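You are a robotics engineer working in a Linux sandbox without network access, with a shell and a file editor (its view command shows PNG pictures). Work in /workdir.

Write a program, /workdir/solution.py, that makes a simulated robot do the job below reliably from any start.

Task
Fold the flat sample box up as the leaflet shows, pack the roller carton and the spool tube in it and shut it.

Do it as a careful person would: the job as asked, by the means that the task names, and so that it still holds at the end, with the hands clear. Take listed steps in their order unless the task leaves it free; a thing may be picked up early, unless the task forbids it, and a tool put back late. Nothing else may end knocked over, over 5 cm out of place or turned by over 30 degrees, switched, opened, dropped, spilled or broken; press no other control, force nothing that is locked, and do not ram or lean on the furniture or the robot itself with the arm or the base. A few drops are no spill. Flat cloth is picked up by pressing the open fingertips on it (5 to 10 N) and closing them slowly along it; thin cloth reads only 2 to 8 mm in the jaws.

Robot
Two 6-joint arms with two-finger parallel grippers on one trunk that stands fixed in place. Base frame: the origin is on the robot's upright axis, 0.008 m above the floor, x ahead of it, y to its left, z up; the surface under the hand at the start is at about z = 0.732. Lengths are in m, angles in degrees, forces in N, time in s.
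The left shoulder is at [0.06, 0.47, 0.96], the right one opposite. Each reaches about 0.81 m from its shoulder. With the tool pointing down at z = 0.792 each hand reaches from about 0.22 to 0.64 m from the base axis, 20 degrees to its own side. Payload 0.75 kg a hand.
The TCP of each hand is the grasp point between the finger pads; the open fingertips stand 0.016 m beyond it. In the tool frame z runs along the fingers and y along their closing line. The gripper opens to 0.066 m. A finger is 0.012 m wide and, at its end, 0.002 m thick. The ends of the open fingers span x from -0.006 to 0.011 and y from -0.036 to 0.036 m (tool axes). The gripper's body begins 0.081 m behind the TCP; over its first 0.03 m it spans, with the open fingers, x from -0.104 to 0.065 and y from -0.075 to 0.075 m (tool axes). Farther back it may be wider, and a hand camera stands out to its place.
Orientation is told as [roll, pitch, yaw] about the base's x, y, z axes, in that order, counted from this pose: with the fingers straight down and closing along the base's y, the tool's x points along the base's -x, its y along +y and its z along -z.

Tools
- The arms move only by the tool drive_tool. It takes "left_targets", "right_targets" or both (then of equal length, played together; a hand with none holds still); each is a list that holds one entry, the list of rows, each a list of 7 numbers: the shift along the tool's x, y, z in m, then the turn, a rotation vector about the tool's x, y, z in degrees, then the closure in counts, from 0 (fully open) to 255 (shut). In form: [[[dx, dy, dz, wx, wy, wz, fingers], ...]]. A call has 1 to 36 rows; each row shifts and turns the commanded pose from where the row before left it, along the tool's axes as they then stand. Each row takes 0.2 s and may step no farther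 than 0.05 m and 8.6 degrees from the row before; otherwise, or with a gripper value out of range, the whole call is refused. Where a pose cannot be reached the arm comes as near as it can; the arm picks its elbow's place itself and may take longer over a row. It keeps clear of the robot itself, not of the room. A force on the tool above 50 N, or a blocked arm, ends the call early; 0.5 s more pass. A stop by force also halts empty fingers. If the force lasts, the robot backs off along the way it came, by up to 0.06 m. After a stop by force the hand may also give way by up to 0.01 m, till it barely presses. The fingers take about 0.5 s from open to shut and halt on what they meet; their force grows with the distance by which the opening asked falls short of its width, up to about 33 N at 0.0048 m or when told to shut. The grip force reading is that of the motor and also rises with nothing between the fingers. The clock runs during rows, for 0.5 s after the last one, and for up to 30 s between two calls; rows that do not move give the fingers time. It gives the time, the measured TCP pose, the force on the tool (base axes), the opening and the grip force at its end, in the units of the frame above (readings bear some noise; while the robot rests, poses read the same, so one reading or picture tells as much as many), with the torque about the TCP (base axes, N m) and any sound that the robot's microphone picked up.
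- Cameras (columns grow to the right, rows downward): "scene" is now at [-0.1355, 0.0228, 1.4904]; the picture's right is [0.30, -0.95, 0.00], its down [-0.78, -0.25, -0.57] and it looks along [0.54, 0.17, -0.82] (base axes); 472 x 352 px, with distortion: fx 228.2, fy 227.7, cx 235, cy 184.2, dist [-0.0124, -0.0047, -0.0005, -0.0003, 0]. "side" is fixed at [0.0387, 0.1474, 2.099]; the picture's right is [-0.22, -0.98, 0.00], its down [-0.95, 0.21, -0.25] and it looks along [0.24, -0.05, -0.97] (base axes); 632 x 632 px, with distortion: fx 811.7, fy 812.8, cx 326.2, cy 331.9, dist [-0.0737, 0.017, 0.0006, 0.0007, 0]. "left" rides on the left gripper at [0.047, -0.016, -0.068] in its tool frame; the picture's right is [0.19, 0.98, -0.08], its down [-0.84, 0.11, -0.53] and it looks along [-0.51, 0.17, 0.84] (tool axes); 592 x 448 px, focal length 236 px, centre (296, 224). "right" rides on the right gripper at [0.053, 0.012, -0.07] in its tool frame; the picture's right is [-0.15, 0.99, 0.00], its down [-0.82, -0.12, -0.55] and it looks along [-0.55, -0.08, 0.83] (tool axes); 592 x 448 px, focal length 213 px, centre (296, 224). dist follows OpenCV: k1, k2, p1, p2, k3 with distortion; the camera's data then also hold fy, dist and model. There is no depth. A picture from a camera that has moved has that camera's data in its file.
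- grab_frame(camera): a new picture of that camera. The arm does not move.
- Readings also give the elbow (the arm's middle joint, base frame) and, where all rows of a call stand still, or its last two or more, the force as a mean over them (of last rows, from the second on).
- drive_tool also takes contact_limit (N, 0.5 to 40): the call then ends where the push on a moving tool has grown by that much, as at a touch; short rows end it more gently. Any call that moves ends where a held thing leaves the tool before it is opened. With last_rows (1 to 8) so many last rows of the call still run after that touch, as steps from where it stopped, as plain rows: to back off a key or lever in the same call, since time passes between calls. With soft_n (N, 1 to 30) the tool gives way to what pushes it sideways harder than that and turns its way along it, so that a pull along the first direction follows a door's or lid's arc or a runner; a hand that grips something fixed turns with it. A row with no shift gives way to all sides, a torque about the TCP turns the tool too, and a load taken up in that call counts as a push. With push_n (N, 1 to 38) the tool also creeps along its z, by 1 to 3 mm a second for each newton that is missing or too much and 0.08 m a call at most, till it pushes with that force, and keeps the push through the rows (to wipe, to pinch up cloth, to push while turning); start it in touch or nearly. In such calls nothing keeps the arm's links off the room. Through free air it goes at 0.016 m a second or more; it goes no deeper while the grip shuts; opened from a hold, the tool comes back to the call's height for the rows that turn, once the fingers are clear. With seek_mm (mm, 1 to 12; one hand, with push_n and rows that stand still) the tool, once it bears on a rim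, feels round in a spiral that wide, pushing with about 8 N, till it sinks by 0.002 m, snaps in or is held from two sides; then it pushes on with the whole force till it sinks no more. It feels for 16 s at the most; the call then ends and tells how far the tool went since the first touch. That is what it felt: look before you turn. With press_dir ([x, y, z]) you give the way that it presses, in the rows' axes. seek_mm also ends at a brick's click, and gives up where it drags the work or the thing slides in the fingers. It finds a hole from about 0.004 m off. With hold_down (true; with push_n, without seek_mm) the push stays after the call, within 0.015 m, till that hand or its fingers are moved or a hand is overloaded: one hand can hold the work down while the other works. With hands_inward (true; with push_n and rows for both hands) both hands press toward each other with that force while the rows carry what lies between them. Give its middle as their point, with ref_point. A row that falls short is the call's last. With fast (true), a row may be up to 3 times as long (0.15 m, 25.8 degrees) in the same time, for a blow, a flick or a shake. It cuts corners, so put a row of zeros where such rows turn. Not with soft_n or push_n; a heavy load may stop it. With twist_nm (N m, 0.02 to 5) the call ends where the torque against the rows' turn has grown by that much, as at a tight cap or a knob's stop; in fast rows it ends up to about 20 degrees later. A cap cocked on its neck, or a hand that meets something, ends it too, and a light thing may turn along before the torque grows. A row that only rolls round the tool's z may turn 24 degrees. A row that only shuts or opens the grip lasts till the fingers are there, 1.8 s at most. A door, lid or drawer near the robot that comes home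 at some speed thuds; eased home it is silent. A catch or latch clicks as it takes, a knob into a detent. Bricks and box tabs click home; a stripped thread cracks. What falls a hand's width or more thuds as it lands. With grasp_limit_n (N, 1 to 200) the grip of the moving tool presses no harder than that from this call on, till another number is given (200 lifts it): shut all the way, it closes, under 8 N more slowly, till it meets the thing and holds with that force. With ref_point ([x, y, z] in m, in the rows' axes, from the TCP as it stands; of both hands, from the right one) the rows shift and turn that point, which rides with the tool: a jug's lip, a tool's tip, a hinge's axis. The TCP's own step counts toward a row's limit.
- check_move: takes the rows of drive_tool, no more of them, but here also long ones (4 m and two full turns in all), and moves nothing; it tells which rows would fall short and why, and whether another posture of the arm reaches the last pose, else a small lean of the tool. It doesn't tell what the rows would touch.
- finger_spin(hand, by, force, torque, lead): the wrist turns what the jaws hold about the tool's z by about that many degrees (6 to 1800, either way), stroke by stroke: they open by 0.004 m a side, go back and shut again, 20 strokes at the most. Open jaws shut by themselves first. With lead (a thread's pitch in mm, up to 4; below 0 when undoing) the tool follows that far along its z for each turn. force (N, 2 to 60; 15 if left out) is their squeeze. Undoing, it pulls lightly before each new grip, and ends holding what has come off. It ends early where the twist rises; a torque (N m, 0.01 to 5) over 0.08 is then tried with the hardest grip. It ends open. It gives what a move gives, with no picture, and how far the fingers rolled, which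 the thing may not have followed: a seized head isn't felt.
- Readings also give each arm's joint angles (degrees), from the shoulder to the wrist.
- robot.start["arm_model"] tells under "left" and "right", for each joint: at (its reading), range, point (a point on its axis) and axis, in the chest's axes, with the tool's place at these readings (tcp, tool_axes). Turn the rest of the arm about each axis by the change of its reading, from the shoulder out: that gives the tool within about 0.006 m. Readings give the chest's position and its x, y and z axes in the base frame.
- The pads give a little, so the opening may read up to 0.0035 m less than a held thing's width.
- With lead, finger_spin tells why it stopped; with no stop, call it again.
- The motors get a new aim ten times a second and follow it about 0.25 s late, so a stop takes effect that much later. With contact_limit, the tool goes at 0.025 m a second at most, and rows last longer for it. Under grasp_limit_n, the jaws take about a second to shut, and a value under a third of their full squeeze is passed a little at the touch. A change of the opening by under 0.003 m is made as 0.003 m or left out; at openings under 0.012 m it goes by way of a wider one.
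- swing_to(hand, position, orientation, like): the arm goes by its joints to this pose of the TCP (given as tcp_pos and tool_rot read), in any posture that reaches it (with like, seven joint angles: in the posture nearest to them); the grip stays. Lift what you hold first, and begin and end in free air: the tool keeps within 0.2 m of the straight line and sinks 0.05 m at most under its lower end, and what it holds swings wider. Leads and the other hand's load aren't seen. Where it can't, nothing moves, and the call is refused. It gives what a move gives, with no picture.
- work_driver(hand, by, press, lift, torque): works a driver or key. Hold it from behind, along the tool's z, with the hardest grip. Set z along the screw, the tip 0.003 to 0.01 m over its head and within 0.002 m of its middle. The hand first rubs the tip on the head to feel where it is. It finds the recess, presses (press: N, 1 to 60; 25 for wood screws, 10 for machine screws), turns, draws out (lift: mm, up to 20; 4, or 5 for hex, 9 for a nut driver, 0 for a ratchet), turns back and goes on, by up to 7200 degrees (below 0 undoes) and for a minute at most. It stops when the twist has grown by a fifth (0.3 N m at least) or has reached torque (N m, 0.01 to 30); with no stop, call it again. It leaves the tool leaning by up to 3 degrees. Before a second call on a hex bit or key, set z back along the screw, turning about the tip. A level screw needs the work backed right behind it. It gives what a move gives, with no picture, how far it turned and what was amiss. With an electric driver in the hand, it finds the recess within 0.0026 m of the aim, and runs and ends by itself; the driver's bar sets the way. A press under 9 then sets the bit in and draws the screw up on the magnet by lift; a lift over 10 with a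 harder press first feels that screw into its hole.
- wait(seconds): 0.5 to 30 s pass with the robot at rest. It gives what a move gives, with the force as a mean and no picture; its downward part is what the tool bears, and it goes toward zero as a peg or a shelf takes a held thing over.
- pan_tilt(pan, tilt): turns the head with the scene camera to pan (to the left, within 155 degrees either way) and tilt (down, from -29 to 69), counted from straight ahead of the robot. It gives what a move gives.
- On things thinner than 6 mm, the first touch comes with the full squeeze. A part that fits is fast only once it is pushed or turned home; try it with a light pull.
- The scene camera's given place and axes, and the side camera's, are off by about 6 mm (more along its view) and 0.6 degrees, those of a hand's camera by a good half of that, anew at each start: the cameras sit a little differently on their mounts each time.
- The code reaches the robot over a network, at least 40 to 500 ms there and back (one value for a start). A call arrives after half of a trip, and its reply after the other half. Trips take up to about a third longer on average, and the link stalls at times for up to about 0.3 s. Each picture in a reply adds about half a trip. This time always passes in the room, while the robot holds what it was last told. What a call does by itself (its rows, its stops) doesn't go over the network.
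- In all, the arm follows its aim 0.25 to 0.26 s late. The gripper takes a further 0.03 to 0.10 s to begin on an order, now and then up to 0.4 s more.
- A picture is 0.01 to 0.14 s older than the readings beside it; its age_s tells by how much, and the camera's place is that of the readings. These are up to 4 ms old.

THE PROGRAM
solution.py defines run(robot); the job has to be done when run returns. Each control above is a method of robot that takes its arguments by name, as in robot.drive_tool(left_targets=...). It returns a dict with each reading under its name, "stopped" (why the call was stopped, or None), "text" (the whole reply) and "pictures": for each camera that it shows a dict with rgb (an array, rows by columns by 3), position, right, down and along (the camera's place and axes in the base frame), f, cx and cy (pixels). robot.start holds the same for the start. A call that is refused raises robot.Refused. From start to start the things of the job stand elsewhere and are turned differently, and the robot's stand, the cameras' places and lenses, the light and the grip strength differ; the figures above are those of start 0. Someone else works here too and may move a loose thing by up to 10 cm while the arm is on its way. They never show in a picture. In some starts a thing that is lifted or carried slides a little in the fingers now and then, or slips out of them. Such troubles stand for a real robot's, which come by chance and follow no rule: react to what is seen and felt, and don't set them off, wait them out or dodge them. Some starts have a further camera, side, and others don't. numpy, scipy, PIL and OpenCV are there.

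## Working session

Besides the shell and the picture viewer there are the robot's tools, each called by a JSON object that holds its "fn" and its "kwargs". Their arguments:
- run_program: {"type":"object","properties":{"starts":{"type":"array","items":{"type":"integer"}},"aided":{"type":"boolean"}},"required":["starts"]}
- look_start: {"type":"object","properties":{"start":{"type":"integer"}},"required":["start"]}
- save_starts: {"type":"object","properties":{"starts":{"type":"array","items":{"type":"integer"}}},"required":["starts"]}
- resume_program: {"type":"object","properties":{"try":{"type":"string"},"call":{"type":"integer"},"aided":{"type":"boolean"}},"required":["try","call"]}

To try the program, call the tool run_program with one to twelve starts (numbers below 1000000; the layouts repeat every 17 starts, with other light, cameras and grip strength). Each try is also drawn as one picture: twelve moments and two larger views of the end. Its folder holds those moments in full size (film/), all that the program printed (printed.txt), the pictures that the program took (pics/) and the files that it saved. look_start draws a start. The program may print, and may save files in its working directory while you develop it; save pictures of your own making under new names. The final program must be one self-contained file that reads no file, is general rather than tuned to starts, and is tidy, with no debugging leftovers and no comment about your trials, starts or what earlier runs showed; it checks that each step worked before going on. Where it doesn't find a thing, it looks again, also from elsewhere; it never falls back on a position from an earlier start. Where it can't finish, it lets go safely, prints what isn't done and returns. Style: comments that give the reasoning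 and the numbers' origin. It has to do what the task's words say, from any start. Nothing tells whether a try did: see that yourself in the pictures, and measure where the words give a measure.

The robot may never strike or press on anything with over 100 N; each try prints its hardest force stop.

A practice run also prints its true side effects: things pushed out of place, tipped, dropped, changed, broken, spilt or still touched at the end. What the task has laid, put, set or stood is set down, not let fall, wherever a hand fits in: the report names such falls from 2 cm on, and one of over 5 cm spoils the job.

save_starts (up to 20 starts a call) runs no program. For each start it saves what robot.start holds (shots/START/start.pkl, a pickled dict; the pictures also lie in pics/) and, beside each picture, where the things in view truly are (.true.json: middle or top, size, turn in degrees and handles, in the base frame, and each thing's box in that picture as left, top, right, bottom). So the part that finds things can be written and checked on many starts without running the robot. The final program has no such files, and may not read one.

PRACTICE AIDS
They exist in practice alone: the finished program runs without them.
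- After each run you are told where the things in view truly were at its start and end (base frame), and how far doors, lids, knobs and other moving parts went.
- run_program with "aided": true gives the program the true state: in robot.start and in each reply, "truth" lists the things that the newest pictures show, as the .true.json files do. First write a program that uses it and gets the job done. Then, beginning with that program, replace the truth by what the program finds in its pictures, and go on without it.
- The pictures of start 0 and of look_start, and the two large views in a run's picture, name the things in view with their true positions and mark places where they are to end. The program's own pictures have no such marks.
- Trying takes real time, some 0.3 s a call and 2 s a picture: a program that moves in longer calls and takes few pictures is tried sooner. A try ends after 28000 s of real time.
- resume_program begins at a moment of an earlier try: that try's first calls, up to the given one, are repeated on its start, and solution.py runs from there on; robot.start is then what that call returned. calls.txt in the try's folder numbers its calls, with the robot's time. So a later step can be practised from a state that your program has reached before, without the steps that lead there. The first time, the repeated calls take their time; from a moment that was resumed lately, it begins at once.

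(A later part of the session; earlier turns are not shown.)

```bash
cd /workdir && ls && wc -l src/*.py
```

```text
__pycache__
cal.pkl
cal2.pkl
ck
ck_old
dev
dry.py
dryall.sh
e1.py
ed.py
fing.pkl
fit0.py
fit1.py
fit2.py
insp.pkl
insp_db.py
insp_show.py
insp_test.py
item_db.py
item_lib.py
item_test.py
items.pkl
items_db.py
items_test.py
l.sh
lib.py
m.sh
mk.sh
o.sh
pics
plan.py
q.py
runs
shots
show.py
show2.py
solution.py
src
src_032
src_042
src_045
src_046
src_050
src_057
src_058
src_059
src_old
start0
sum.py
t1.py
t10.py
t11.py
t12.py
t13.py
t14.py
t15.py
t16.py
t17.py
t18.py
t19.py
t2.py
t20.py
t21.py
t22.py
t23.py
t24.py
t25.py
t26.py
t27.py
t28.py
t29.py
t3.py
t30.py
t31.py
t32.py
t33.py
t34.py
t35.py
t36.py
t37.py
t38.py
t4.py
t5.py
t6.py
t7.py
t8.py
t9.py
tools_show.py
util.py
v
w.sh
   249 src/a_geom.py
   366 src/b_vision.py
   171 src/c_motion.py
   172 src/d_plan.py
   374 src/e_look.py
   573 src/f_fold.py
   351 src/g_pack.py
  2256 total
```

```bash
cd /workdir && cat src/g_pack.py
```

```text
# ---------------------------------------------------------------- packing and shutting

def outside(frames, panel, x, y):
    """A point (mm, as on the flat blank) of a panel's outer face, and the way out from it."""
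    R, t = frames[panel]
    return t + R @ [x * MM, y * MM, -CARD / 2], -R[:, 2]


def spanning(first, second, flip, roll):
    """The pose with one fingertip on each of two faces. The fingers point as far down as they
    can, and are then rolled about the line between their tips."""
    closing = unit(second[0] - first[0])
    along = rot(roll * DEG * closing) @ unit(closing * closing[2] - EZ)
    # A finger's end is 10 mm wide, so one corner touches before its middle does.
    a, b = (p + n * 5 * MM * abs(n @ np.cross(closing, along)) for p, n in (first, second))
    closing = unit(b - a)
    axes = aimed(along - closing * (along @ closing), flip * closing)
    return Pose((a + b) / 2 - 3.4 * MM * axes[:, 0], axes, np.linalg.norm(b - a))


class Job(Folder):

    def carry(self, name, goals, costs, height, lift, offsets=(0,)):
        """Takes an item across its width and sets it down at the best of these places. Taken at
        an offset (mm) from its middle, it turns in the fingers till one end drags."""
        width = ITEMS[name][1]

        def pose(flip, lean, tilt, along, place, level, opening=min(width + 0.024, OPEN)):
            above = 6 + 5 * abs(math.sin(lean * DEG)) + opening / MM / 3 * abs(math.sin(tilt * DEG))
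            return on_panel((rz(place[2]), np.array([*place[:2], level])), (along, 0, above),
                            rx(tilt * DEG) @ ry(lean * DEG) @ aimed(-EZ, flip * EY), opening)

        def path(grip, goal):
            place, level = self.items[name]
            way = np.linspace(place, planned + wrap(goal - planned), 5)
            return [pose(*grip, place, level), *(pose(*grip, at, self.bench() + lift) for at in way),
                    pose(*grip, goal, height, width + 0.01)]

        def awkward(flip, lean, tilt, along):
            return abs(lean) / 200 + abs(tilt) / 12 + abs(along) / 50
        for _ in range(4):
            frames, planned = self.est.frames(), self.items[name][0]
            grips = {h: sorted((self.risk(h, [(pose(*g, *self.items[name]), frames)], (name, "bottom"), (), 2.5) + awkward(*g), g)
                               for g in itertools.product(FLIPS, (0, -15, 15, -30, 30, -37, 37, -45, 45), (0, -10, 10), offsets))
                     for h in HANDS}
            ways = [(h, g, k, turn) for h in HANDS for cost, g in grips[h][:20] if cost < 2.5
                    for k in range(len(goals)) for turn in (0, math.pi)]
            hand, grip, k, turn = self.choose(
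                "carry the " + name, ways, lambda _, g, k, turn: [(p, frames) for p in path(g, goals[k] + [0, 0, turn])],
                (name, "bottom"), dislike=lambda _, g, k, turn: awkward(*g) + costs[k], limit=3.5)
            self.take_turn(hand)
            self.travel(hand, pose(*grip, *self.items[name]).back(0.09))
            if self.still_there(name, hand, planned):
                self.move(0.06, rest=2, **{hand: pose(*grip, *self.items[name]).but(0.028 * EZ)})
                if self.still_there(name, hand, planned):
                    break
        else:
            raise Stuck("the " + name + " is not where it was")
        first, *rest = path(grip, goals[k] + [0, 0, turn])
        self.move(0.04, rest=1, **{hand: [first.but(0.024 * EZ), first]})
        # Light card, so a light grip: 8 N carries it with a wide margin.
        self.move(0.05, rest=8, grasp_limit_n=8, **{hand: first.but(opening=SHUT)})
        try:
            for leg, speed in ((rest[:1], 0.05), (rest[1:-1], 0.1), (rest[-1:], 0.05)):
                if abs(self.est.opening[hand] - width) > 0.007:
                    raise Stuck("the " + name + " is not in the fingers")
                self.move(speed, rest=1, go_on=0, **{hand: [p.but(opening=SHUT) for p in leg]})
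        finally:
            self.put_item(name, np.array([*self.tip(hand)[:2], goals[k][2]]))
        self.withdraw(hand, lift + 0.01, width + 0.01)

    def still_there(self, name, hand, planned):
        """Looks at an item from above; if it has gone, seeks it. Where one of its ends is out
        of view, its place along itself stays as it was."""
        before = self.items[name][0]
        shown = self.find_item(name, self.view(hand))
        if not shown:
            self.park(hand)
            self.locate(name)
            return False
        place = self.items[name][0]
        place[2] = planned[2] + wrap(2 * (place[2] - planned[2])) / 2
        along = rz(place[2])[:, 0]
        if shown < 0.8 and abs((place - before) @ along) < 0.025:
            place -= (place - before) @ along * along
        self.put_item(name, place)
        return (abs(place - planned) < [0.02, 0.02, 15 * DEG]).all()

    def set_aside(self, name, zone):
        """Puts an item on a free spot of the bench, outside this outline and in easy reach."""
        edge, place = rim(item_corners(name)[[0, 2, 6, 4]], 6, 0)[0], self.items[name][0]
        spots = np.mgrid[0.26:0.7:0.02, -0.1:0.6:0.02, 0:math.pi:30 * DEG].reshape(3, -1).T
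        points = np.array([placed(edge, spot, self.bench()) for spot in spots])
        second, = set(ITEMS) - {name}
        reach = np.linalg.norm(spots[:, :2] - SHOULDER["left"][:2], axis=1)
        room = np.min([clearance(zone, points), clearance(placed(item_corners(second), *self.items[second]), points),
                       -self.off_bench(points).max(1), points[..., 0].min(1) - 0.2, reach - 0.2,
                       [from_solid(self.obstacles["leaflet"], p).min() - 0.04 for p in points]], 0)
        cost = 10 * np.maximum(0.05 - room, 0) + np.linalg.norm(spots[:, :2] - place[:2], axis=1) + 3 * np.maximum(reach - 0.54, 0)
        some = np.argsort(cost)[np.r_[:16, 16:256:8]]
        self.carry(name, spots[some], 5 * (cost[some] - cost.min()), self.bench(), 0.032, (0, -22, 22))
        self.locate(name)

    def fetch(self, name):
        """An item that is only just in reach cannot be taken far; it is first brought nearer."""
        self.set_aside(name, card_points(self.est.frames()))

    def make_room(self):
        """Moves the items out of the way that the blank will take."""
        self.choose_station()
        # The hand that raises the front needs 60 mm of clear bench before the inner wall's edge.
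        needed = np.r_[EDGE_POINT, brick((20, 90), (235,), (0,))]
        zone = np.vstack([placed(EDGE_POINT, self.place(), 0)] + [placed(needed, self.station(x), 0) for x in (NEAR, FAR)])
        for name in [*ITEMS] * 2:
            if clearance(zone, placed(rim(item_corners(name)[[0, 2, 6, 4]], 6, 0)[0], *self.items[name])) < 0.015:
                try:
                    self.set_aside(name, zone)
                except Cramped:
                    self.fetch(name)

    def first_side(self):
        self.calibrate("right", [(0.32, 15, 0), (0.24, 30, 60)])
        for hand, s in (("right", 1), ("left", -1)):
            self.calibrate(hand, [(0.2, 30, 90 * s), (0.21, 45, -30 * s), (0.21, 15, 150 * s)])
        self.raise_side(2)

    def second_side(self):
        """The blank now lies where the rest is done, so the arms' errors are taken there too."""
        for hand in (self.busy, other(self.busy)):
            s = 1 if hand == "right" else -1
            self.calibrate(hand, [(0.2, 0, -30 * s), (0.2, 15, 90 * s)])
        self.raise_side(1)

    def pack(self, name, y):
        """Lays an item across the box, clear of where the wings and the flap will come down."""
        def packed():
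            middle, axes = self.est.box_pose()
            corners = (placed(item_corners(name), *self.items[name]) - middle) @ axes
            return (abs(corners[:, :2] - [0, -2 * MM]) < [0.077, 0.059]).all() and abs(corners[:, 1].mean() - y * MM) < 0.014
        for _ in range(3):
            middle, axes = self.est.box_pose()
            if not packed():
                try:
                    self.carry(name, [np.array([*(middle + y * MM * axes[:, 1])[:2], self.place()[2]])], [0], self.bench() + CARD, 0.064)
                except Cramped:
                    self.fetch(name)
            self.inspect(self.busy, 0)
            if not self.find_item(name, self.view(self.busy)):
                self.locate(name)
            if packed():
                return
        raise Stuck("the " + name + " does not lie flat in the box")

    def on_wing(self, s, flip, roll, back, lid, wing, squeeze=0):
        """One fingertip on the lid and the other on a wing, near its free edge."""
        frames = self.shape(back=back, lid=lid, **{"wing+": wing, "wing-": wing})
        pose = spanning(outside(frames, "lid", s * (56 - wing / 4), -222),
                        outside(frames, "wing+" if s > 0 else "wing-", s * 111, -222), flip, s * roll)
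        return pose.but(push=frames["bottom"][0] @ [-s * squeeze, 0, 0] + 2.5 * frames["lid"][0][:, 2]), frames

    def tuck_wings(self):
        """The wings pass inside the sides only while both are pushed past square, and that has
        to be done while the lid is still steep. The hands' pushes cancel, so the box stays put."""
        goal = np.array([MIDWAY, 0, -18 * DEG])
        self.bring(goal, 6)
        _, hold, goal = self.take_side(["side-"], ["left"], goal, places=(20,), back=86, lid=36)
        self.slide("left", goal)
        self.move(0.05, left=hold(90).but(push=press(15)))

        # The wings meet the sides once the lid has leant over by 44 degrees. At much less than 35,
        # the finger's push would be too level, and would shove the box once that is let go.
        upright = 90 - 0.4 * max(self.est.angle("lid"), 0)        # a soft lid leaves the back wall behind
        leant, slack = 125 - upright, KEEPS * WING_BEND - 15

        def rise(flip, last_roll):
            back, lid = self.est.angle("back"), self.est.angle("lid")
            stages = np.linspace((back, lid), (upright, leant), 6)
            return [self.on_wing(1, flip, np.interp(b + l, (45, 85, 108), (72, 58, last_roll)), b, l, slack) for b, l in stages]
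        # Back wall, lid, wings, and the push on the wings.
        squeeze = [(upright, leant, slack), (upright, leant - 1, 73, 1), (upright, leant - 3, 88, 3), (upright, leant - 3, 101, 5),
                   (upright, leant + 8, 101, 5), (88, 52, 101, 5), (89, 58, 101, 5)]
        touched = ("lid", "wing+", "wing-")
        _, *far = self.choose("raise the lid", itertools.product(["right"], FLIPS, (45, 55, 35)),
                              lambda _, *way: rise(*way) + [self.on_wing(1, *way, 90, 62, 100)], touched,
                              dislike=lambda _, flip, roll: abs(roll - 50) / 100)
        path = [pose for pose, _ in rise(*far)]
        self.travel("right", path[0].back(0.025), touched)
        self.look(*HANDS)
        path = [pose for pose, _ in rise(*far)]
        for crease, angle in (("back", upright - 2), ("lid", leant + 2), ("back ear+", 89), ("back ear-", 89)):
            self.est.expect(crease, angle, 6)
        self.move(0.05, right=path)
        self.withdraw("left", 0.07, 0.024)
        _, *near = self.choose("reach the near wing", itertools.product(["left"], FLIPS, (5, -5, 15)),
                               lambda _, *way: [self.on_wing(-1, *way, *s) for s in squeeze[::3]],
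                               touched, self.on_wing(1, *far, *squeeze[3])[:1])
        self.travel("left", self.on_wing(-1, *near, *squeeze[0])[0].back(0.04), touched)
        self.look(*HANDS)

        def together(*stages):
            self.move(0.03, rest=1, right=[self.on_wing(1, *far, *s)[0] for s in stages],
                      left=[self.on_wing(-1, *near, *s)[0] for s in stages])
        together(*squeeze)
        # Wings that sit on the sides hold the hands up, or else spread and slip out from under them.
        left, right = (self.lag(hand) @ self.est.box_pose()[1] for hand in HANDS)
        if min(left[2], right[2]) > 0.007 or left[0] - right[0] > 0.016:
            for crease, angle in (("back", 48), ("lid", 30), ("wing+", 40), ("wing-", 40)):
                self.est.expect(crease, angle, 10)
            raise Stuck("a wing sits on a side")
        together((90, 62, 98, 5), (90, 62, 70))
        for crease, angle in (("back", 88), ("lid", 64), ("wing+", 87), ("wing-", 87), ("back ear+", 90), ("back ear-", 90)):
            self.est.expect(crease, angle, 3)
        self.withdraw("left")

    def on_lid(self, flip, roll, lid, newtons):
        """The second finger comes down on the front wall, so the lid ends flush with that."""
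        frames = self.shape(back=90, lid=lid)
        return spanning(outside(frames, "lid", 0, -235), outside(frames, "lid", 0, -268), flip, roll).but(push=press(newtons))

    def tuck_flap(self):
        """One finger lowers the lid while the other holds the flap past square. The right hand
        takes that push from behind the back wall."""
        def shape(lid, flap):
            return self.shape(back=90, lid=lid, flap=flap)

        def on_flap(flip, roll, lid, flap, squeeze=0, depth=26):
            frames = shape(lid, flap)
            pose = spanning(outside(frames, "lid", 0, -215), outside(frames, "flap", 0, -260.3 - depth), flip, roll)
            return pose.but(push=frames["bottom"][0] @ [0, -squeeze, -3 - 3 * (lid > 70)])

        def behind(flip, roll, newtons=0):
            frames = self.shape(back=90)
            return spanning(outside(frames, "back", -28, -108), outside(frames, "back", 28, -108),
                            flip, roll).but(push=newtons * frames["bottom"][0][:, 1])
        lid = self.est.angle("lid")
        _, *way = self.choose("tuck the flap in", itertools.product(["left"], FLIPS, (0, -15, 15, -30, 30)),
                              lambda _, *way: [(on_flap(*way, *s), shape(*s)) for s in ((lid, 50), (77, 103))], NAMES,
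                              [self.aim("right")], lambda _, flip, roll: abs(roll) / 200)
        self.travel("left", on_flap(*way, lid, 50).but(0.03 * EZ))
        self.look("left")
        self.require(back=72, lid=54)
        lid = max(self.est.angle("lid") + self.est.angle("back") - 90, 62)
        self.move(0.04, left=on_flap(*way, lid, 50))
        self.withdraw("right")
        _, *prop = self.choose("back the box", itertools.product(["right"], FLIPS, (50, 40, 60)),
                               lambda _, *prop: [(behind(*prop), self.shape(back=90))], NAMES, [self.aim("left")])
        self.travel("right", behind(*prop).back(0.03))
        self.look(*HANDS)
        self.move(0.04, right=behind(*prop))
        stages = [(lid, 80, 4), (lid + 1, 103, 7), (70, 103, 7), (77, 101, 7)]
        self.move(0.03, left=[on_flap(*way, *s) for s in stages], right=[behind(*prop, s[2] + 3) for s in stages])
        self.move(0.03, left=[on_flap(*way, 79, 70, 0, 12), on_flap(*way, 80, 0, 0, 12)], right=behind(*prop, 2))
        self.move(0.03, rest=25, left=[self.on_lid(*way, *s) for s in ((82, 4), (86, 6), (90, 8), (90, 16))],
                  right=[behind(*prop, newtons) for newtons in (2, 3, 5, 10)])
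        self.withdraw("right")

    def press_lid(self):
        lid = min(self.est.angle("lid"), 84)
        _, *way = self.choose("press the lid", itertools.product(["left"], FLIPS, (0, -15, 15)),
                              lambda _, *way: [(self.on_lid(*way, lid, 0), self.shape())], NAMES)
        self.travel("left", self.on_lid(*way, lid, 0).but(0.03 * EZ))
        self.look("left")
        self.move(0.03, rest=25, left=[self.on_lid(*way, *s) for s in ((lid, 4), (90, 8), (90, 20))])

    def shut(self):
        angle = self.est.angle
        for name in ITEMS:
            self.obstacles.pop(name, None)       # they lie below the rim, and go where the box goes
        if angle("back") + angle("lid") < 138:
            # Lying low, the back wall catches under its ears. Nor does a push on a limp lid raise it.
            if angle("back") < 26 or angle("lid") > 30:
                self.bend_wing(1, 65, [{"back": (None, a), "lid": (None, 0)} for a in (88, 75, 65)])
                self.withdraw("left", 0.08)
            if min(angle("wing+"), angle("wing-")) < 40:
                self.fold_wings()
            self.tuck_wings()
        for _ in range(2):
            if angle("lid") < 76 or angle("flap") < 70:
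                self.tuck_flap()
            else:
                self.press_lid()
            flush = self.lag("left")[2] < 0.004
            self.withdraw("left")
            for crease in CREASES:
                self.est.expect(crease, 89, 6 if hangs_on(crease, "lid") else 1.5)
            self.take_turn("left")
            self.inspect("left", 20, (50, 35, 15))
            if flush and angle("lid") > 86:
                break
        self.require(back=82, lid=80 if flush else 86, flap=55, **{"wing+": 55, "wing-": 55})

    def let_go(self):
        """Sets down an item that is in the fingers, frees both hands and draws them back."""
        for hand in HANDS:
            pose = Pose(*self.est.hand_pose(hand), self.aim(hand).opening)
            if np.linalg.norm(pose.tip - PARKED[hand].tip) < 0.03:
                continue
            if pose.opening == SHUT and self.est.opening[hand] > 0.016 and any(
                    np.linalg.norm(pose.tip[:2] - place[:2]) < 0.02 for place, _ in self.items.values()):
                with contextlib.suppress(Stuck):
                    self.move(0.03, contact_limit=8, **{hand: pose.but((self.bench() + 0.009 - pose.tip[2]) * EZ)})
            with contextlib.suppress(Stuck):
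                self.withdraw(hand, 0.07, min(self.est.opening[hand] + 0.024, OPEN))
            self.swing(hand, self.aim(hand).but(max(self.bench() + 0.16 - self.aim(hand).tip[2], 0.02) * EZ))
            self.swing(hand, PARKED[hand])
        for crease in CREASES:
            if self.est.angle(crease) > 5:
                self.est.expect(crease, self.est.angle(crease), 8)

    def steps(self):
        return [("find the things on the bench", self.survey),
                ("clear the room that the blank needs", self.make_room),
                ("fold up the first side", self.first_side),
                ("fold up the second side", self.second_side),
                ("fold in the back ears", lambda: self.fold_ears("back")),
                ("fold in the front ears", lambda: self.fold_ears("front")),
                ("fold up the front wall", self.raise_front),
                ("roll the front wall over into its slots", self.lock_front),
                ("fold up the back wall", self.raise_back),
                ("fold in the wings and the flap", self.fold_wings),
                ("pack the roller carton", lambda: self.pack("roller carton", 14)),
                ("pack the spool tube", lambda: self.pack("spool tube", -39)),
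                ("shut the lid", self.shut)]

    def attempt(self, step, tries=6):
        """Does a step. After a mishap it lets go, looks at how things stand and tries again.
        Gives the last mishap if the step is still not done."""
        mishap = None
        for _ in range(tries):
            try:
                if mishap and self.bench_edges is not None:
                    self.inspect(self.busy)
                return step()
            except (Stuck, self.robot.Refused) as why:
                mishap = str(why)
                with contextlib.suppress(self.robot.Refused):
                    self.let_go()
        return mishap


def run(robot):
    job = Job(robot)
    steps = job.steps()
    for number, (_, step) in enumerate(steps):
        if mishap := job.attempt(step):
            print(f"Stopped: {mishap}. Not done: {'; '.join(name for name, _ in steps[number:])}.")
            return
    job.let_go()
    print("The box is folded, packed and shut.")
```

```bash
cd /workdir && cat src/e_look.py
```

```text
# ---------------------------------------------------------------- finding things

ITEMS = {"spool tube": np.array([120, 24, 22]) * MM, "roller carton": np.array([90, 46, 20]) * MM}
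# The leaflet is an A3 sheet that leans back on an easel: its corners from the middle of its foot.
LEAFLET = np.array([[0, -210, 0], [0, 210, 0], [135, 210, 265], [135, -210, 265]]) * MM


def placed(points, place, height):
    """Points of a thing that stands at place = (x, y, yaw)."""
    return points @ rz(place[2]).T + [place[0], place[1], height]


def item_corners(name):
    return brick((-500, 500), (-500, 500), (0, 1000)) * ITEMS[name]


def rim(corners, count, width):
    """Pairs of points to the inside and the outside of a rectangle's edges."""
    share = (np.arange(count)[:, None] + 0.5) / count
    edges = [(a + share * (b - a), unit(corners.mean(0) - (a + b) / 2)) for a, b in zip(corners, np.roll(corners, -1, 0))]
    return [np.vstack([p + side * width * inward for p, inward in edges]) for side in (1, -1)]


def clearance(zone, points):
    """How far the nearest of each set of points stays outside the hull of the zone's points."""
    edges = ConvexHull(zone[:, :2]).equations
    return (points[..., :2] @ edges[:, :2].T + edges[:, 2]).max(-1).min(-1)


def climb(score, x, steps, halvings):
    """Compass search for the highest score, along the axes or along the rows of a matrix."""
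    x, best = np.array(x, float), score(x)
    steps = np.diag(steps) if np.ndim(steps) == 1 else steps
    for k in range(halvings):
        for _ in range(12):
            before = best
            for step in steps / 2 ** k:
                for trial in (x + step, x - step):
                    if (value := score(trial)) > best:
                        x, best = trial, value
                        break
            if best == before:
                break
    return x, best


class View:
    """The rays of a picture that the robot does not hide, on a grid of every so many pixels."""

    def __init__(self, pic, est):
        self.pic, self.step, self.card = pic, 4 if pic.camera in HANDS else 2, est.card_mask(pic)
        grid = np.stack(np.meshgrid(*(np.arange(0, n, self.step) for n in pic.size)), -1)
        rays = pic.rays(grid.reshape(-1, 2))
        self.free = np.isinf(solid_hits(est.robot_solids(pic.camera), pic.eye, rays)).reshape(grid.shape[:2])
        self.uv, self.rays = grid[self.free], rays[self.free.ravel()]

    def of(self, image):
        return image[self.uv[:, 1], self.uv[:, 0]]

    def at(self, image, points):
        """The image's values where these points are seen, nan where the robot hides them."""
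        u, v = np.moveaxis(np.clip(self.pic.project(points) + 0.5, 0, self.pic.size - 1).astype(int), -1, 0)
        return np.where(self.free[v // self.step, u // self.step], image[v, u], np.nan)

    def on_level(self, height):
        return self.pic.eye + self.rays * ((height - self.pic.eye[2]) / np.minimum(self.rays[:, 2:], -1e-6))

    def find_outline(self, image, outline, height, turns):
        """The place within the arms' reach at which an outline is highest in this image against
        its surroundings, and that contrast (1 at most). outline(width) gives the point pairs."""
        def contrast(xy, turn, pairs):
            inner, outer = (self.at(image, placed(p, (0, 0, turn), height) + np.c_[xy, 0 * xy[:, 0]][:, None]) for p in pairs)
            return np.nan_to_num(np.clip(inner - outer, -1, 1), nan=0.3).mean(1)
        grid, wide = np.mgrid[0.18:0.85:0.016, -0.5:0.6:0.016].reshape(2, -1).T, outline(0.014)
        coarse = [contrast(grid, turn * DEG, wide) for turn in turns]
        found = []
        for k in np.argsort([-c.max() for c in coarse])[:4]:
            place = [*grid[coarse[k].argmax()], turns[k] * DEG]
            fine = [np.vstack(p) for p in zip(*map(outline, (0.003, 0.006, 0.012)))]
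            found.append(climb(lambda p: contrast(np.array([p[:2]]), p[2], fine)[0], place, [0.008, 0.008, 4 * DEG], 4))
        return max(found, key=lambda f: f[1])


def card_outline(est, pic, width):
    """Point pairs across the box's outline as it is now folded, from the middle of its bottom."""
    frames = est.frames()
    which, on_card = est.visible_edges(pic, frames, [], np.arange(0, len(EDGE_PANEL), 7))
    p, _, across = est.outline(pic, frames, which[~on_card])
    axes, middle = frames["bottom"]
    return [(p + side * width * across - middle) @ axes for side in (-1, 1)]


def bench_outline(view, blank, beside_blank, height):
    """The edges of what is in view of the bench's top, found by the colour beside the blank."""
    pic = view.pic
    uv = pic.project(beside_blank[solid_hits([(DECK, 0.01)], pic.eye, beside_blank - pic.eye) > 1])
    warmth, light = (np.median(sample(image, uv)) for image in (pic.warmth, pic.light))
    like = (abs(cv2.blur(pic.warmth, (3, 3)) - warmth) < 0.05) & (abs(pic.light - light) < 0.4)
    cells = np.mgrid[0.1:1:0.01, -0.7:0.7:0.01, height:height:1j][..., 0].transpose(1, 2, 0)
    top = cv2.morphologyEx(np.uint8(view.at(like, cells) == 1), cv2.MORPH_OPEN, np.ones((4, 4)))
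    top[clearance(blank, cells[:, :, None]) < 0] = 1
    # The items and the arms cut the top into patches with gaps of less than 0.1 m.
    patches = cv2.connectedComponents(cv2.dilate(top, np.ones((9, 9))))[1] * top
    points = cells[patches == np.bincount(patches[top > 0]).argmax(), :2]
    # Where it runs into the deck's shadow, it is taken to go on under the deck.
    return ConvexHull(np.r_[points, points[abs(points[:, 0] - 0.25) < 0.025] - [0.08, 0]]).equations


class Surveyor(Planner):
    """Keeps track of where the box, the two items, the leaflet and the bench are."""

    def __init__(self, robot):
        super().__init__(robot)
        self.items, self.bench_edges, self.locked = {}, None, ()

    def off_bench(self, points):
        return (points[..., :2] @ self.bench_edges[:, :2].T + self.bench_edges[:, 2]).max(-1)

    def view(self, camera):
        return View(self.picture(camera), self.est)

    def put_item(self, name, place):
        middle, axes = self.est.box_pose()
        height = self.bench() + CARD * (panel_at(*((place[:2] - middle[:2]) @ axes[:2, :2])) == 0)
        self.items[name] = (place, height)
        self.obstacles[name] = solid(placed(item_corners(name), place, height))

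    def find_item(self, name, view):
        """Lays the item's silhouette on its colour and its white label. Gives the share of the
        item that is in view, or 0 if it does not fit anywhere."""
        pic, height = view.pic, self.bench()
        ground = view.on_level(height + 0.01)
        on_card = np.isfinite(card_hits(self.est.frames(), pic.eye, view.rays).min(0))
        on_bench = (self.off_bench(ground) < -0.015) & np.isinf(solid_hits([(self.obstacles["leaflet"], 0.01)], pic.eye, view.rays))
        if (on_bench & ~on_card).sum() < 50:
            return 0
        warmth, light = view.of(pic.warmth), view.of(pic.light)
        red, yellow = -np.diff(np.log(view.of(pic.rgb) + 4)).T
        warmth, light, yellow, red = (v - np.median(v[on_bench & ~on_card]) for v in (warmth, light, yellow, red))
        card = [np.median(v[on_card]) if on_card.sum() > 50 else usual
                for v, usual in ((warmth, 0.27), (yellow, 0.36), (red, 0.24), (light, 0))]
        # The head camera's few pixels on an item are blurred with their surroundings.
        blue_by, yellow_by, white_by = (0.13, 0.25, 0.3) if pic.camera in HANDS else (0.07, 0.11, 0.15)
        # Card in its own shade is as yellow as the carton, but it is also redder and darker.
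        yellow -= card[1] + yellow_by + 2.5 * np.maximum(red - card[2] - 0.06, 0)
        shade = np.interp(light - card[3], (-1.5, 0, 0.5), (-1.5, 0, 0.2)) * on_card
        colours = {"spool tube": warmth < -blue_by, "roller carton": yellow + shade > 0}
        label = (light > white_by) & (warmth < card[0] - 0.08)
        # Near the robot, what is taken for bench may be the brown floor, which has a yellow stripe.
        kinds = [colours[name], sum(colours.values()) > 0, label, (warmth > 0.15) & ~on_card & (ground[:, 0] > 0.255)]
        votes = np.array([np.select(kinds, [1, -0.7, white, 0.6], -0.7) for white in (-0.1, 1)]).T
        votes[~on_bench & (warmth > 0.1)] = 0
        seeds, fits = ground[colours[name] & on_bench, :2], [(0, 0, None)]
        while len(seeds) > 3 and len(fits) < 4:
            seed = max(seeds[::1 + len(seeds) // 100], key=lambda s: (np.linalg.norm(seeds - s, axis=1) < 0.04).sum())
            near = np.linalg.norm(ground[:, :2] - seed, axis=1) < 0.15
            fits.append(self.fit_item(name, view, view.rays[near], votes[near], seed))
            seeds = seeds[np.linalg.norm(seeds - seed, axis=1) > 0.08]
        _, shown, place = max(fits, key=lambda fit: fit[0])
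        if shown:
            self.put_item(name, place)
        return shown

    def fit_item(self, name, view, rays, votes, seed):
        """Each ray has two votes: for passing through the item, and for meeting its label there.
        Gives the fit's score, the share in view and the place."""
        pic, height, planes, size = view.pic, self.bench(), solid(item_corners(name)), ITEMS[name]

        def covered(place):
            R = rz(place[2])
            eye, own = (pic.eye - [*place[:2], height]) @ R, rays @ R
            hit = np.flatnonzero(np.isfinite(solid_hits([(planes, 0)], eye, own)))
            top = eye + own[hit] * (size[2] - eye[2]) / own[hit, 2:]
            return votes[hit, 1 * (abs(top[:, :2]) < size[:2] * [0.43, 0.4]).all(1)]
        starts = [[*placed(np.array([along, 0, 0]), (*seed, turn), 0)[:2], turn]
                  for turn in np.arange(0, 180, 15) * DEG for along in (-0.04, 0, 0.04)]
        starts = sorted(starts + list(self.items.get(name, ())[:1]), key=lambda place: -covered(place).sum())
        place, score = max((climb(lambda p: covered(p).sum(), s, rz(s[2]).T * [[0.012], [0.012], [12 * DEG]], 5) for s in starts[:4]),
                           key=lambda found: found[1])
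        whole = cv2.contourArea(cv2.convexHull(np.float32(pic.project(placed(item_corners(name), place, height))))) / view.step ** 2
        score, shown = score / whole, len(covered(place)) / whole
        return (score, shown, place) if shown > 0.36 and score > 0.4 * shown + 0.1 * (1 - shown) else (0, 0, None)

    def find_box(self, view, turns, beyond=0.0):
        """Seeks the box, folded as it is, all over the bench in a fixed camera's picture. This
        is rough, so it counts only if it finds the box beyond that distance from where it was."""
        place, contrast = view.find_outline(view.pic.warmth / 0.15, functools.partial(card_outline, self.est, view.pic),
                                            self.est.box_pose()[0][2], turns)
        found = contrast > 0.42 and np.linalg.norm(wrap(place - self.place()) * [1, 1, 0.12]) > beyond
        if found:
            self.est.reset(self.est.at["place"], place, [0.012, 0.012, 3 * DEG])
        return found

    def area_votes(self, view):
        """Rays that pass near the box, and for each, +1 if it meets card and -1 if not."""
        vote = 2 * view.of(view.card) - 1
        vote[(self.off_bench(view.on_level(self.bench())) > 0) & (vote > 0)] = 0.1       # the floor is brown too
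        vote[np.isfinite(solid_hits([(s, 0.004) for s in self.obstacles.values()], view.pic.eye, view.rays))] = 0
        near = np.linalg.norm(np.cross(unit(view.rays), self.est.box_pose()[0] - view.pic.eye), axis=1) < 0.38
        keep = np.flatnonzero(near & (vote != 0))[::3]
        return view.pic.eye, view.rays[keep], vote[keep]

    def edge_votes(self, view, frames):
        """By panel, how many of its edge samples lie on an edge in the picture, and how many do not."""
        est, pic = self.est, view.pic
        est.place_camera(pic)
        which, on_card = est.visible_edges(pic, frames, [], np.flatnonzero(EDGE_PANEL))
        p, _, across = est.outline(pic, frames, which)
        uv = pic.project(p)
        found = est.edge_strength(pic, view.card, uv, unit(pic.project(p + 1e-4 * across) - uv + 1e-9),
                                  np.array([-0.4, 0, 0.4]) * view.step, on_card).max(1) > 0.35
        # Card before card often shows no edge, and shadows on it show false ones. A crease has
        # samples from both of its panels.
        weight = np.where(on_card, 0.35, 1) / (1 + (EDGE_CREASE[which] >= 0)) * np.isfinite(view.at(view.card, p))
        return np.array([np.bincount(EDGE_PANEL[which], weight * (found == kind), len(NAMES)) for kind in (1, 0)])

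    def area_score(self, areas):
        frames = self.est.frames()
        return sum(vote[np.isfinite(card_hits(frames, eye, rays).min(0))].sum() for eye, rays, vote in areas)

    def match_silhouettes(self, areas, creases):
        """Finds the box's place and these creases' angles roughly, however wrong they were."""
        est = self.est
        i = np.array([*est.at["place"], *(est.at[c] for c in creases)])
        before, steps = est.x[i], np.array([0.016, 0.016] + [6 * DEG] * (1 + len(creases)))

        def score(x):
            est.x[i] = x
            return self.area_score(areas) - 2 * np.log1p(((x - before) / steps) ** 2).sum()
        x, _ = climb(score, before, steps, 2)
        for k in range(3, len(x)):
            x = max([x] + [np.r_[x[:k], a * DEG, x[k + 1:]] for a in range(0, 111, 10)], key=score)
        est.reset(i, climb(score, x, steps / 2, 2)[0], np.maximum(np.sqrt(est.P[i, i]), steps / 3))

    def make_out(self, views):
        """Fits the box. An edge fit finds only what is near, so where edges disagree it is begun
        again from other angles; such a fit is kept only if it is clearly better."""
        est, areas = self.est, [self.area_votes(view) for view in views]
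        est.loosen_box()
        for crease in self.locked:
            est.expect(crease, 89.5, 1.5)
        x0, P0, creases, fits = est.x.copy(), est.P.copy(), est.at["creases"], []
        unsure = [c for c in CREASES if est.doubt(c) > 5]

        def fit(handicap=0):
            agree = self.try_fit(views, 0)
            found, missed = np.stack([self.edge_votes(view, est.frames()) for view in views], 1)
            surprise = np.log1p((est.x - x0)[creases] ** 2 / (P0[creases, creases] + (3 * DEG) ** 2)).sum()
            wrong = [NAMES[k] for k in np.flatnonzero((missed > 4 + 0.25 * found).any(0))]
            fits.append((self.area_score(areas) + (0.5 * found - missed).sum() - 6 * surprise - handicap,
                         est.x, est.P, agree, [c for c in CREASES if any(hangs_on(panel, c) for panel in wrong)]))
            est.x, est.P = x0.copy(), P0.copy()
            return max(fits, key=lambda f: f[0])[1:]
        x, P, agree, wrong = fit()
        if agree < 0.75:
            self.match_silhouettes(areas, unsure)
            x, P, agree, wrong = fit(10)
        for crease, turn in itertools.product(CREASES, (-15, 15, -40, 40)):
            base = x if agree > 0.6 else x0
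            if crease in wrong and crease not in self.locked and -20 < base[est.at[crease]] / DEG + turn < 115:
                est.x[est.at["place"]], est.x[creases] = base[est.at["place"]], base[creases]
                for c in wrong:
                    if hangs_on(c, crease):
                        est.expect(c, base[est.at[c]] / DEG + turn if c == crease else x0[est.at[c]] / DEG, 8)
                x, P, agree, wrong = fit(10)
        est.x, est.P = x, P
        return agree > 0.6

    def try_fit(self, views, least=0.6):
        """Fits the edges in the pictures and gives the share of them that agree. If that is too
        small, it takes the fit back and gives 0."""
        est = self.est
        before = (est.x.copy(), est.P.copy())
        shares, counts = np.array([est.fit(view.pic) for view in views]).T
        agree = shares @ counts / max(counts.sum(), 1)
        if agree < least:
            est.x, est.P = before
        return agree * (agree >= least)

    def look(self, *cameras):
        """A last correction from close by. Such a picture may show too little of the box to
        fit it, so the head camera has the say on whether the box is still there."""
        before = self.est.box_pose()[0]
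        views = [self.view(camera) for camera in cameras]
        self.est.loosen_box()
        seen = self.try_fit(views) or self.try_fit([self.view("scene")], 0.5)
        if not seen or np.linalg.norm(self.est.box_pose()[0] - before) > 0.015:
            raise Stuck("the box is not where it was")

    def viewpoint(self, hand, target, distance, lean, heading, spin):
        """The pose that has the target in the half of the hand's picture that the fingers leave free."""
        away = math.atan2(*(target - SHOULDER[hand])[1::-1]) + heading * DEG
        axes = rz(away) @ ry(-lean * DEG) @ rz(spin * DEG - away) @ DOWN
        sight = axes[:, 2]
        axes = axes @ ry(12 * DEG)
        return Pose(target - distance * sight - axes @ self.est.mount[hand][0], axes, OPEN)

    def go_and_view(self, hand, target, distance=0.29, lean=15, spin=None):
        """Takes the hand's camera to where it sees the target about as asked."""
        def pose(_, farther, *way):
            return self.viewpoint(hand, target, distance + farther, *way)

        def dislike(_, farther, its_lean, heading, its_spin):
            turn = abs(math.sin(its_spin * DEG)) if spin is None else abs(wrap((its_spin - spin) * DEG))
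            return 2 * farther + abs(its_lean - lean) / 150 + abs(heading) / 400 + 0.2 * turn + 0.08 * np.linalg.norm(
                rotvec(self.aim(hand).axes.T @ rz(its_spin * DEG) @ DOWN))
        self.travel(hand, pose(*self.choose(
            "look from above", itertools.product([hand], (0, 0.06), (0, 15, 30, 45, 55), (0, -40, 40), range(0, 360, 30)),
            lambda *way: [(pose(*way), self.est.frames())], (), [self.aim(other(hand))], dislike)))
        return self.view(hand)

    def inspect(self, hand, y=-20, leans=(15, 0, 35)):
        """Finds the box and its crease angles anew, from above this place on its middle line."""
        est = self.est
        for lean in leans:
            middle, axes = est.box_pose()
            height = max(0.02, (card_points(est.frames())[:, 2].max() - middle[2]) / 3)
            views = [self.go_and_view(hand, middle + axes @ [0, y * MM, height], lean=lean), self.view("scene")]
            before = (est.x.copy(), est.P.copy())
            if self.make_out(views):
                return
            est.x, est.P = before
            if not any(self.aim(h).push.any() for h in HANDS):
                self.find_box(views[1], self.place()[2] / DEG + np.arange(-42, 43, 6), 0.03)
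        raise Stuck("the box cannot be made out")

    def calibrate(self, hand, ways):
        """Looks at the flat blank from several sides, which tells the arm's errors."""
        self.take_turn(hand)
        fingers_seen = False
        for way in ways:
            middle, axes = self.est.box_pose()
            view = self.go_and_view(hand, middle + axes[:, 1] * (0.04 if hand == "left" else -0.07), *way)
            fingers_seen = fingers_seen or self.est.fit_fingers(view.pic)
            if not self.try_fit([self.view("scene")]):
                self.inspect(hand)
            else:
                self.try_fit([view])

    def survey(self):
        """With the hands drawn back, the head camera shows all that is on the bench."""
        for hand in HANDS:
            self.swing(hand, PARKED[hand])
        for pan in (0, -25, 25):
            self.call("pan_tilt", pan=pan, tilt=55)
            self.call("wait", seconds=1)
            view = self.view("scene")
            if self.find_box(view, range(-180, 180, 6)) and self.try_fit([view]):
                break
        else:
            raise Stuck("the flat box is not to be seen")
        view = View(view.pic, self.est)
        foot, _ = view.find_outline(view.pic.light / 0.4, functools.partial(rim, LEAFLET, 10), self.bench(), range(-90, 91, 6))
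        self.obstacles["leaflet"] = solid(placed(np.r_[LEAFLET, LEAFLET[:2] + [0.19, 0, 0]], foot, self.bench()))
        beside = placed(card_outline(self.est, view.pic, 0.025)[1], self.place(), self.bench())
        self.bench_edges = bench_outline(view, placed(EDGE_POINT, self.place(), 0), beside, self.bench())
        self.calibrate("left", [(0.32, 15, 0), (0.24, 30, -60), (0.22, 15, 30)])
        for name in ITEMS:
            self.locate(name)

    def locate(self, name):
        """Seeks an item with the head camera, and failing that with a hand's, all over the bench."""
        self.park(self.busy)
        self.take_turn("left")
        if self.find_item(name, self.view("scene")):
            return
        spots = [self.items[name][0][:2]] if name in self.items else []
        for spot in spots + [self.place()[:2], (0.28, 0.22), (0.52, 0.22), (0.4, 0.42), (0.26, 0), (0.58, 0)]:
            if any(self.find_item(name, view()) for view in (
                    lambda: self.go_and_view("left", np.array([*spot, self.bench()])), lambda: self.view("scene"))):
                return
        raise Stuck("the " + name + " is not to be seen")
```

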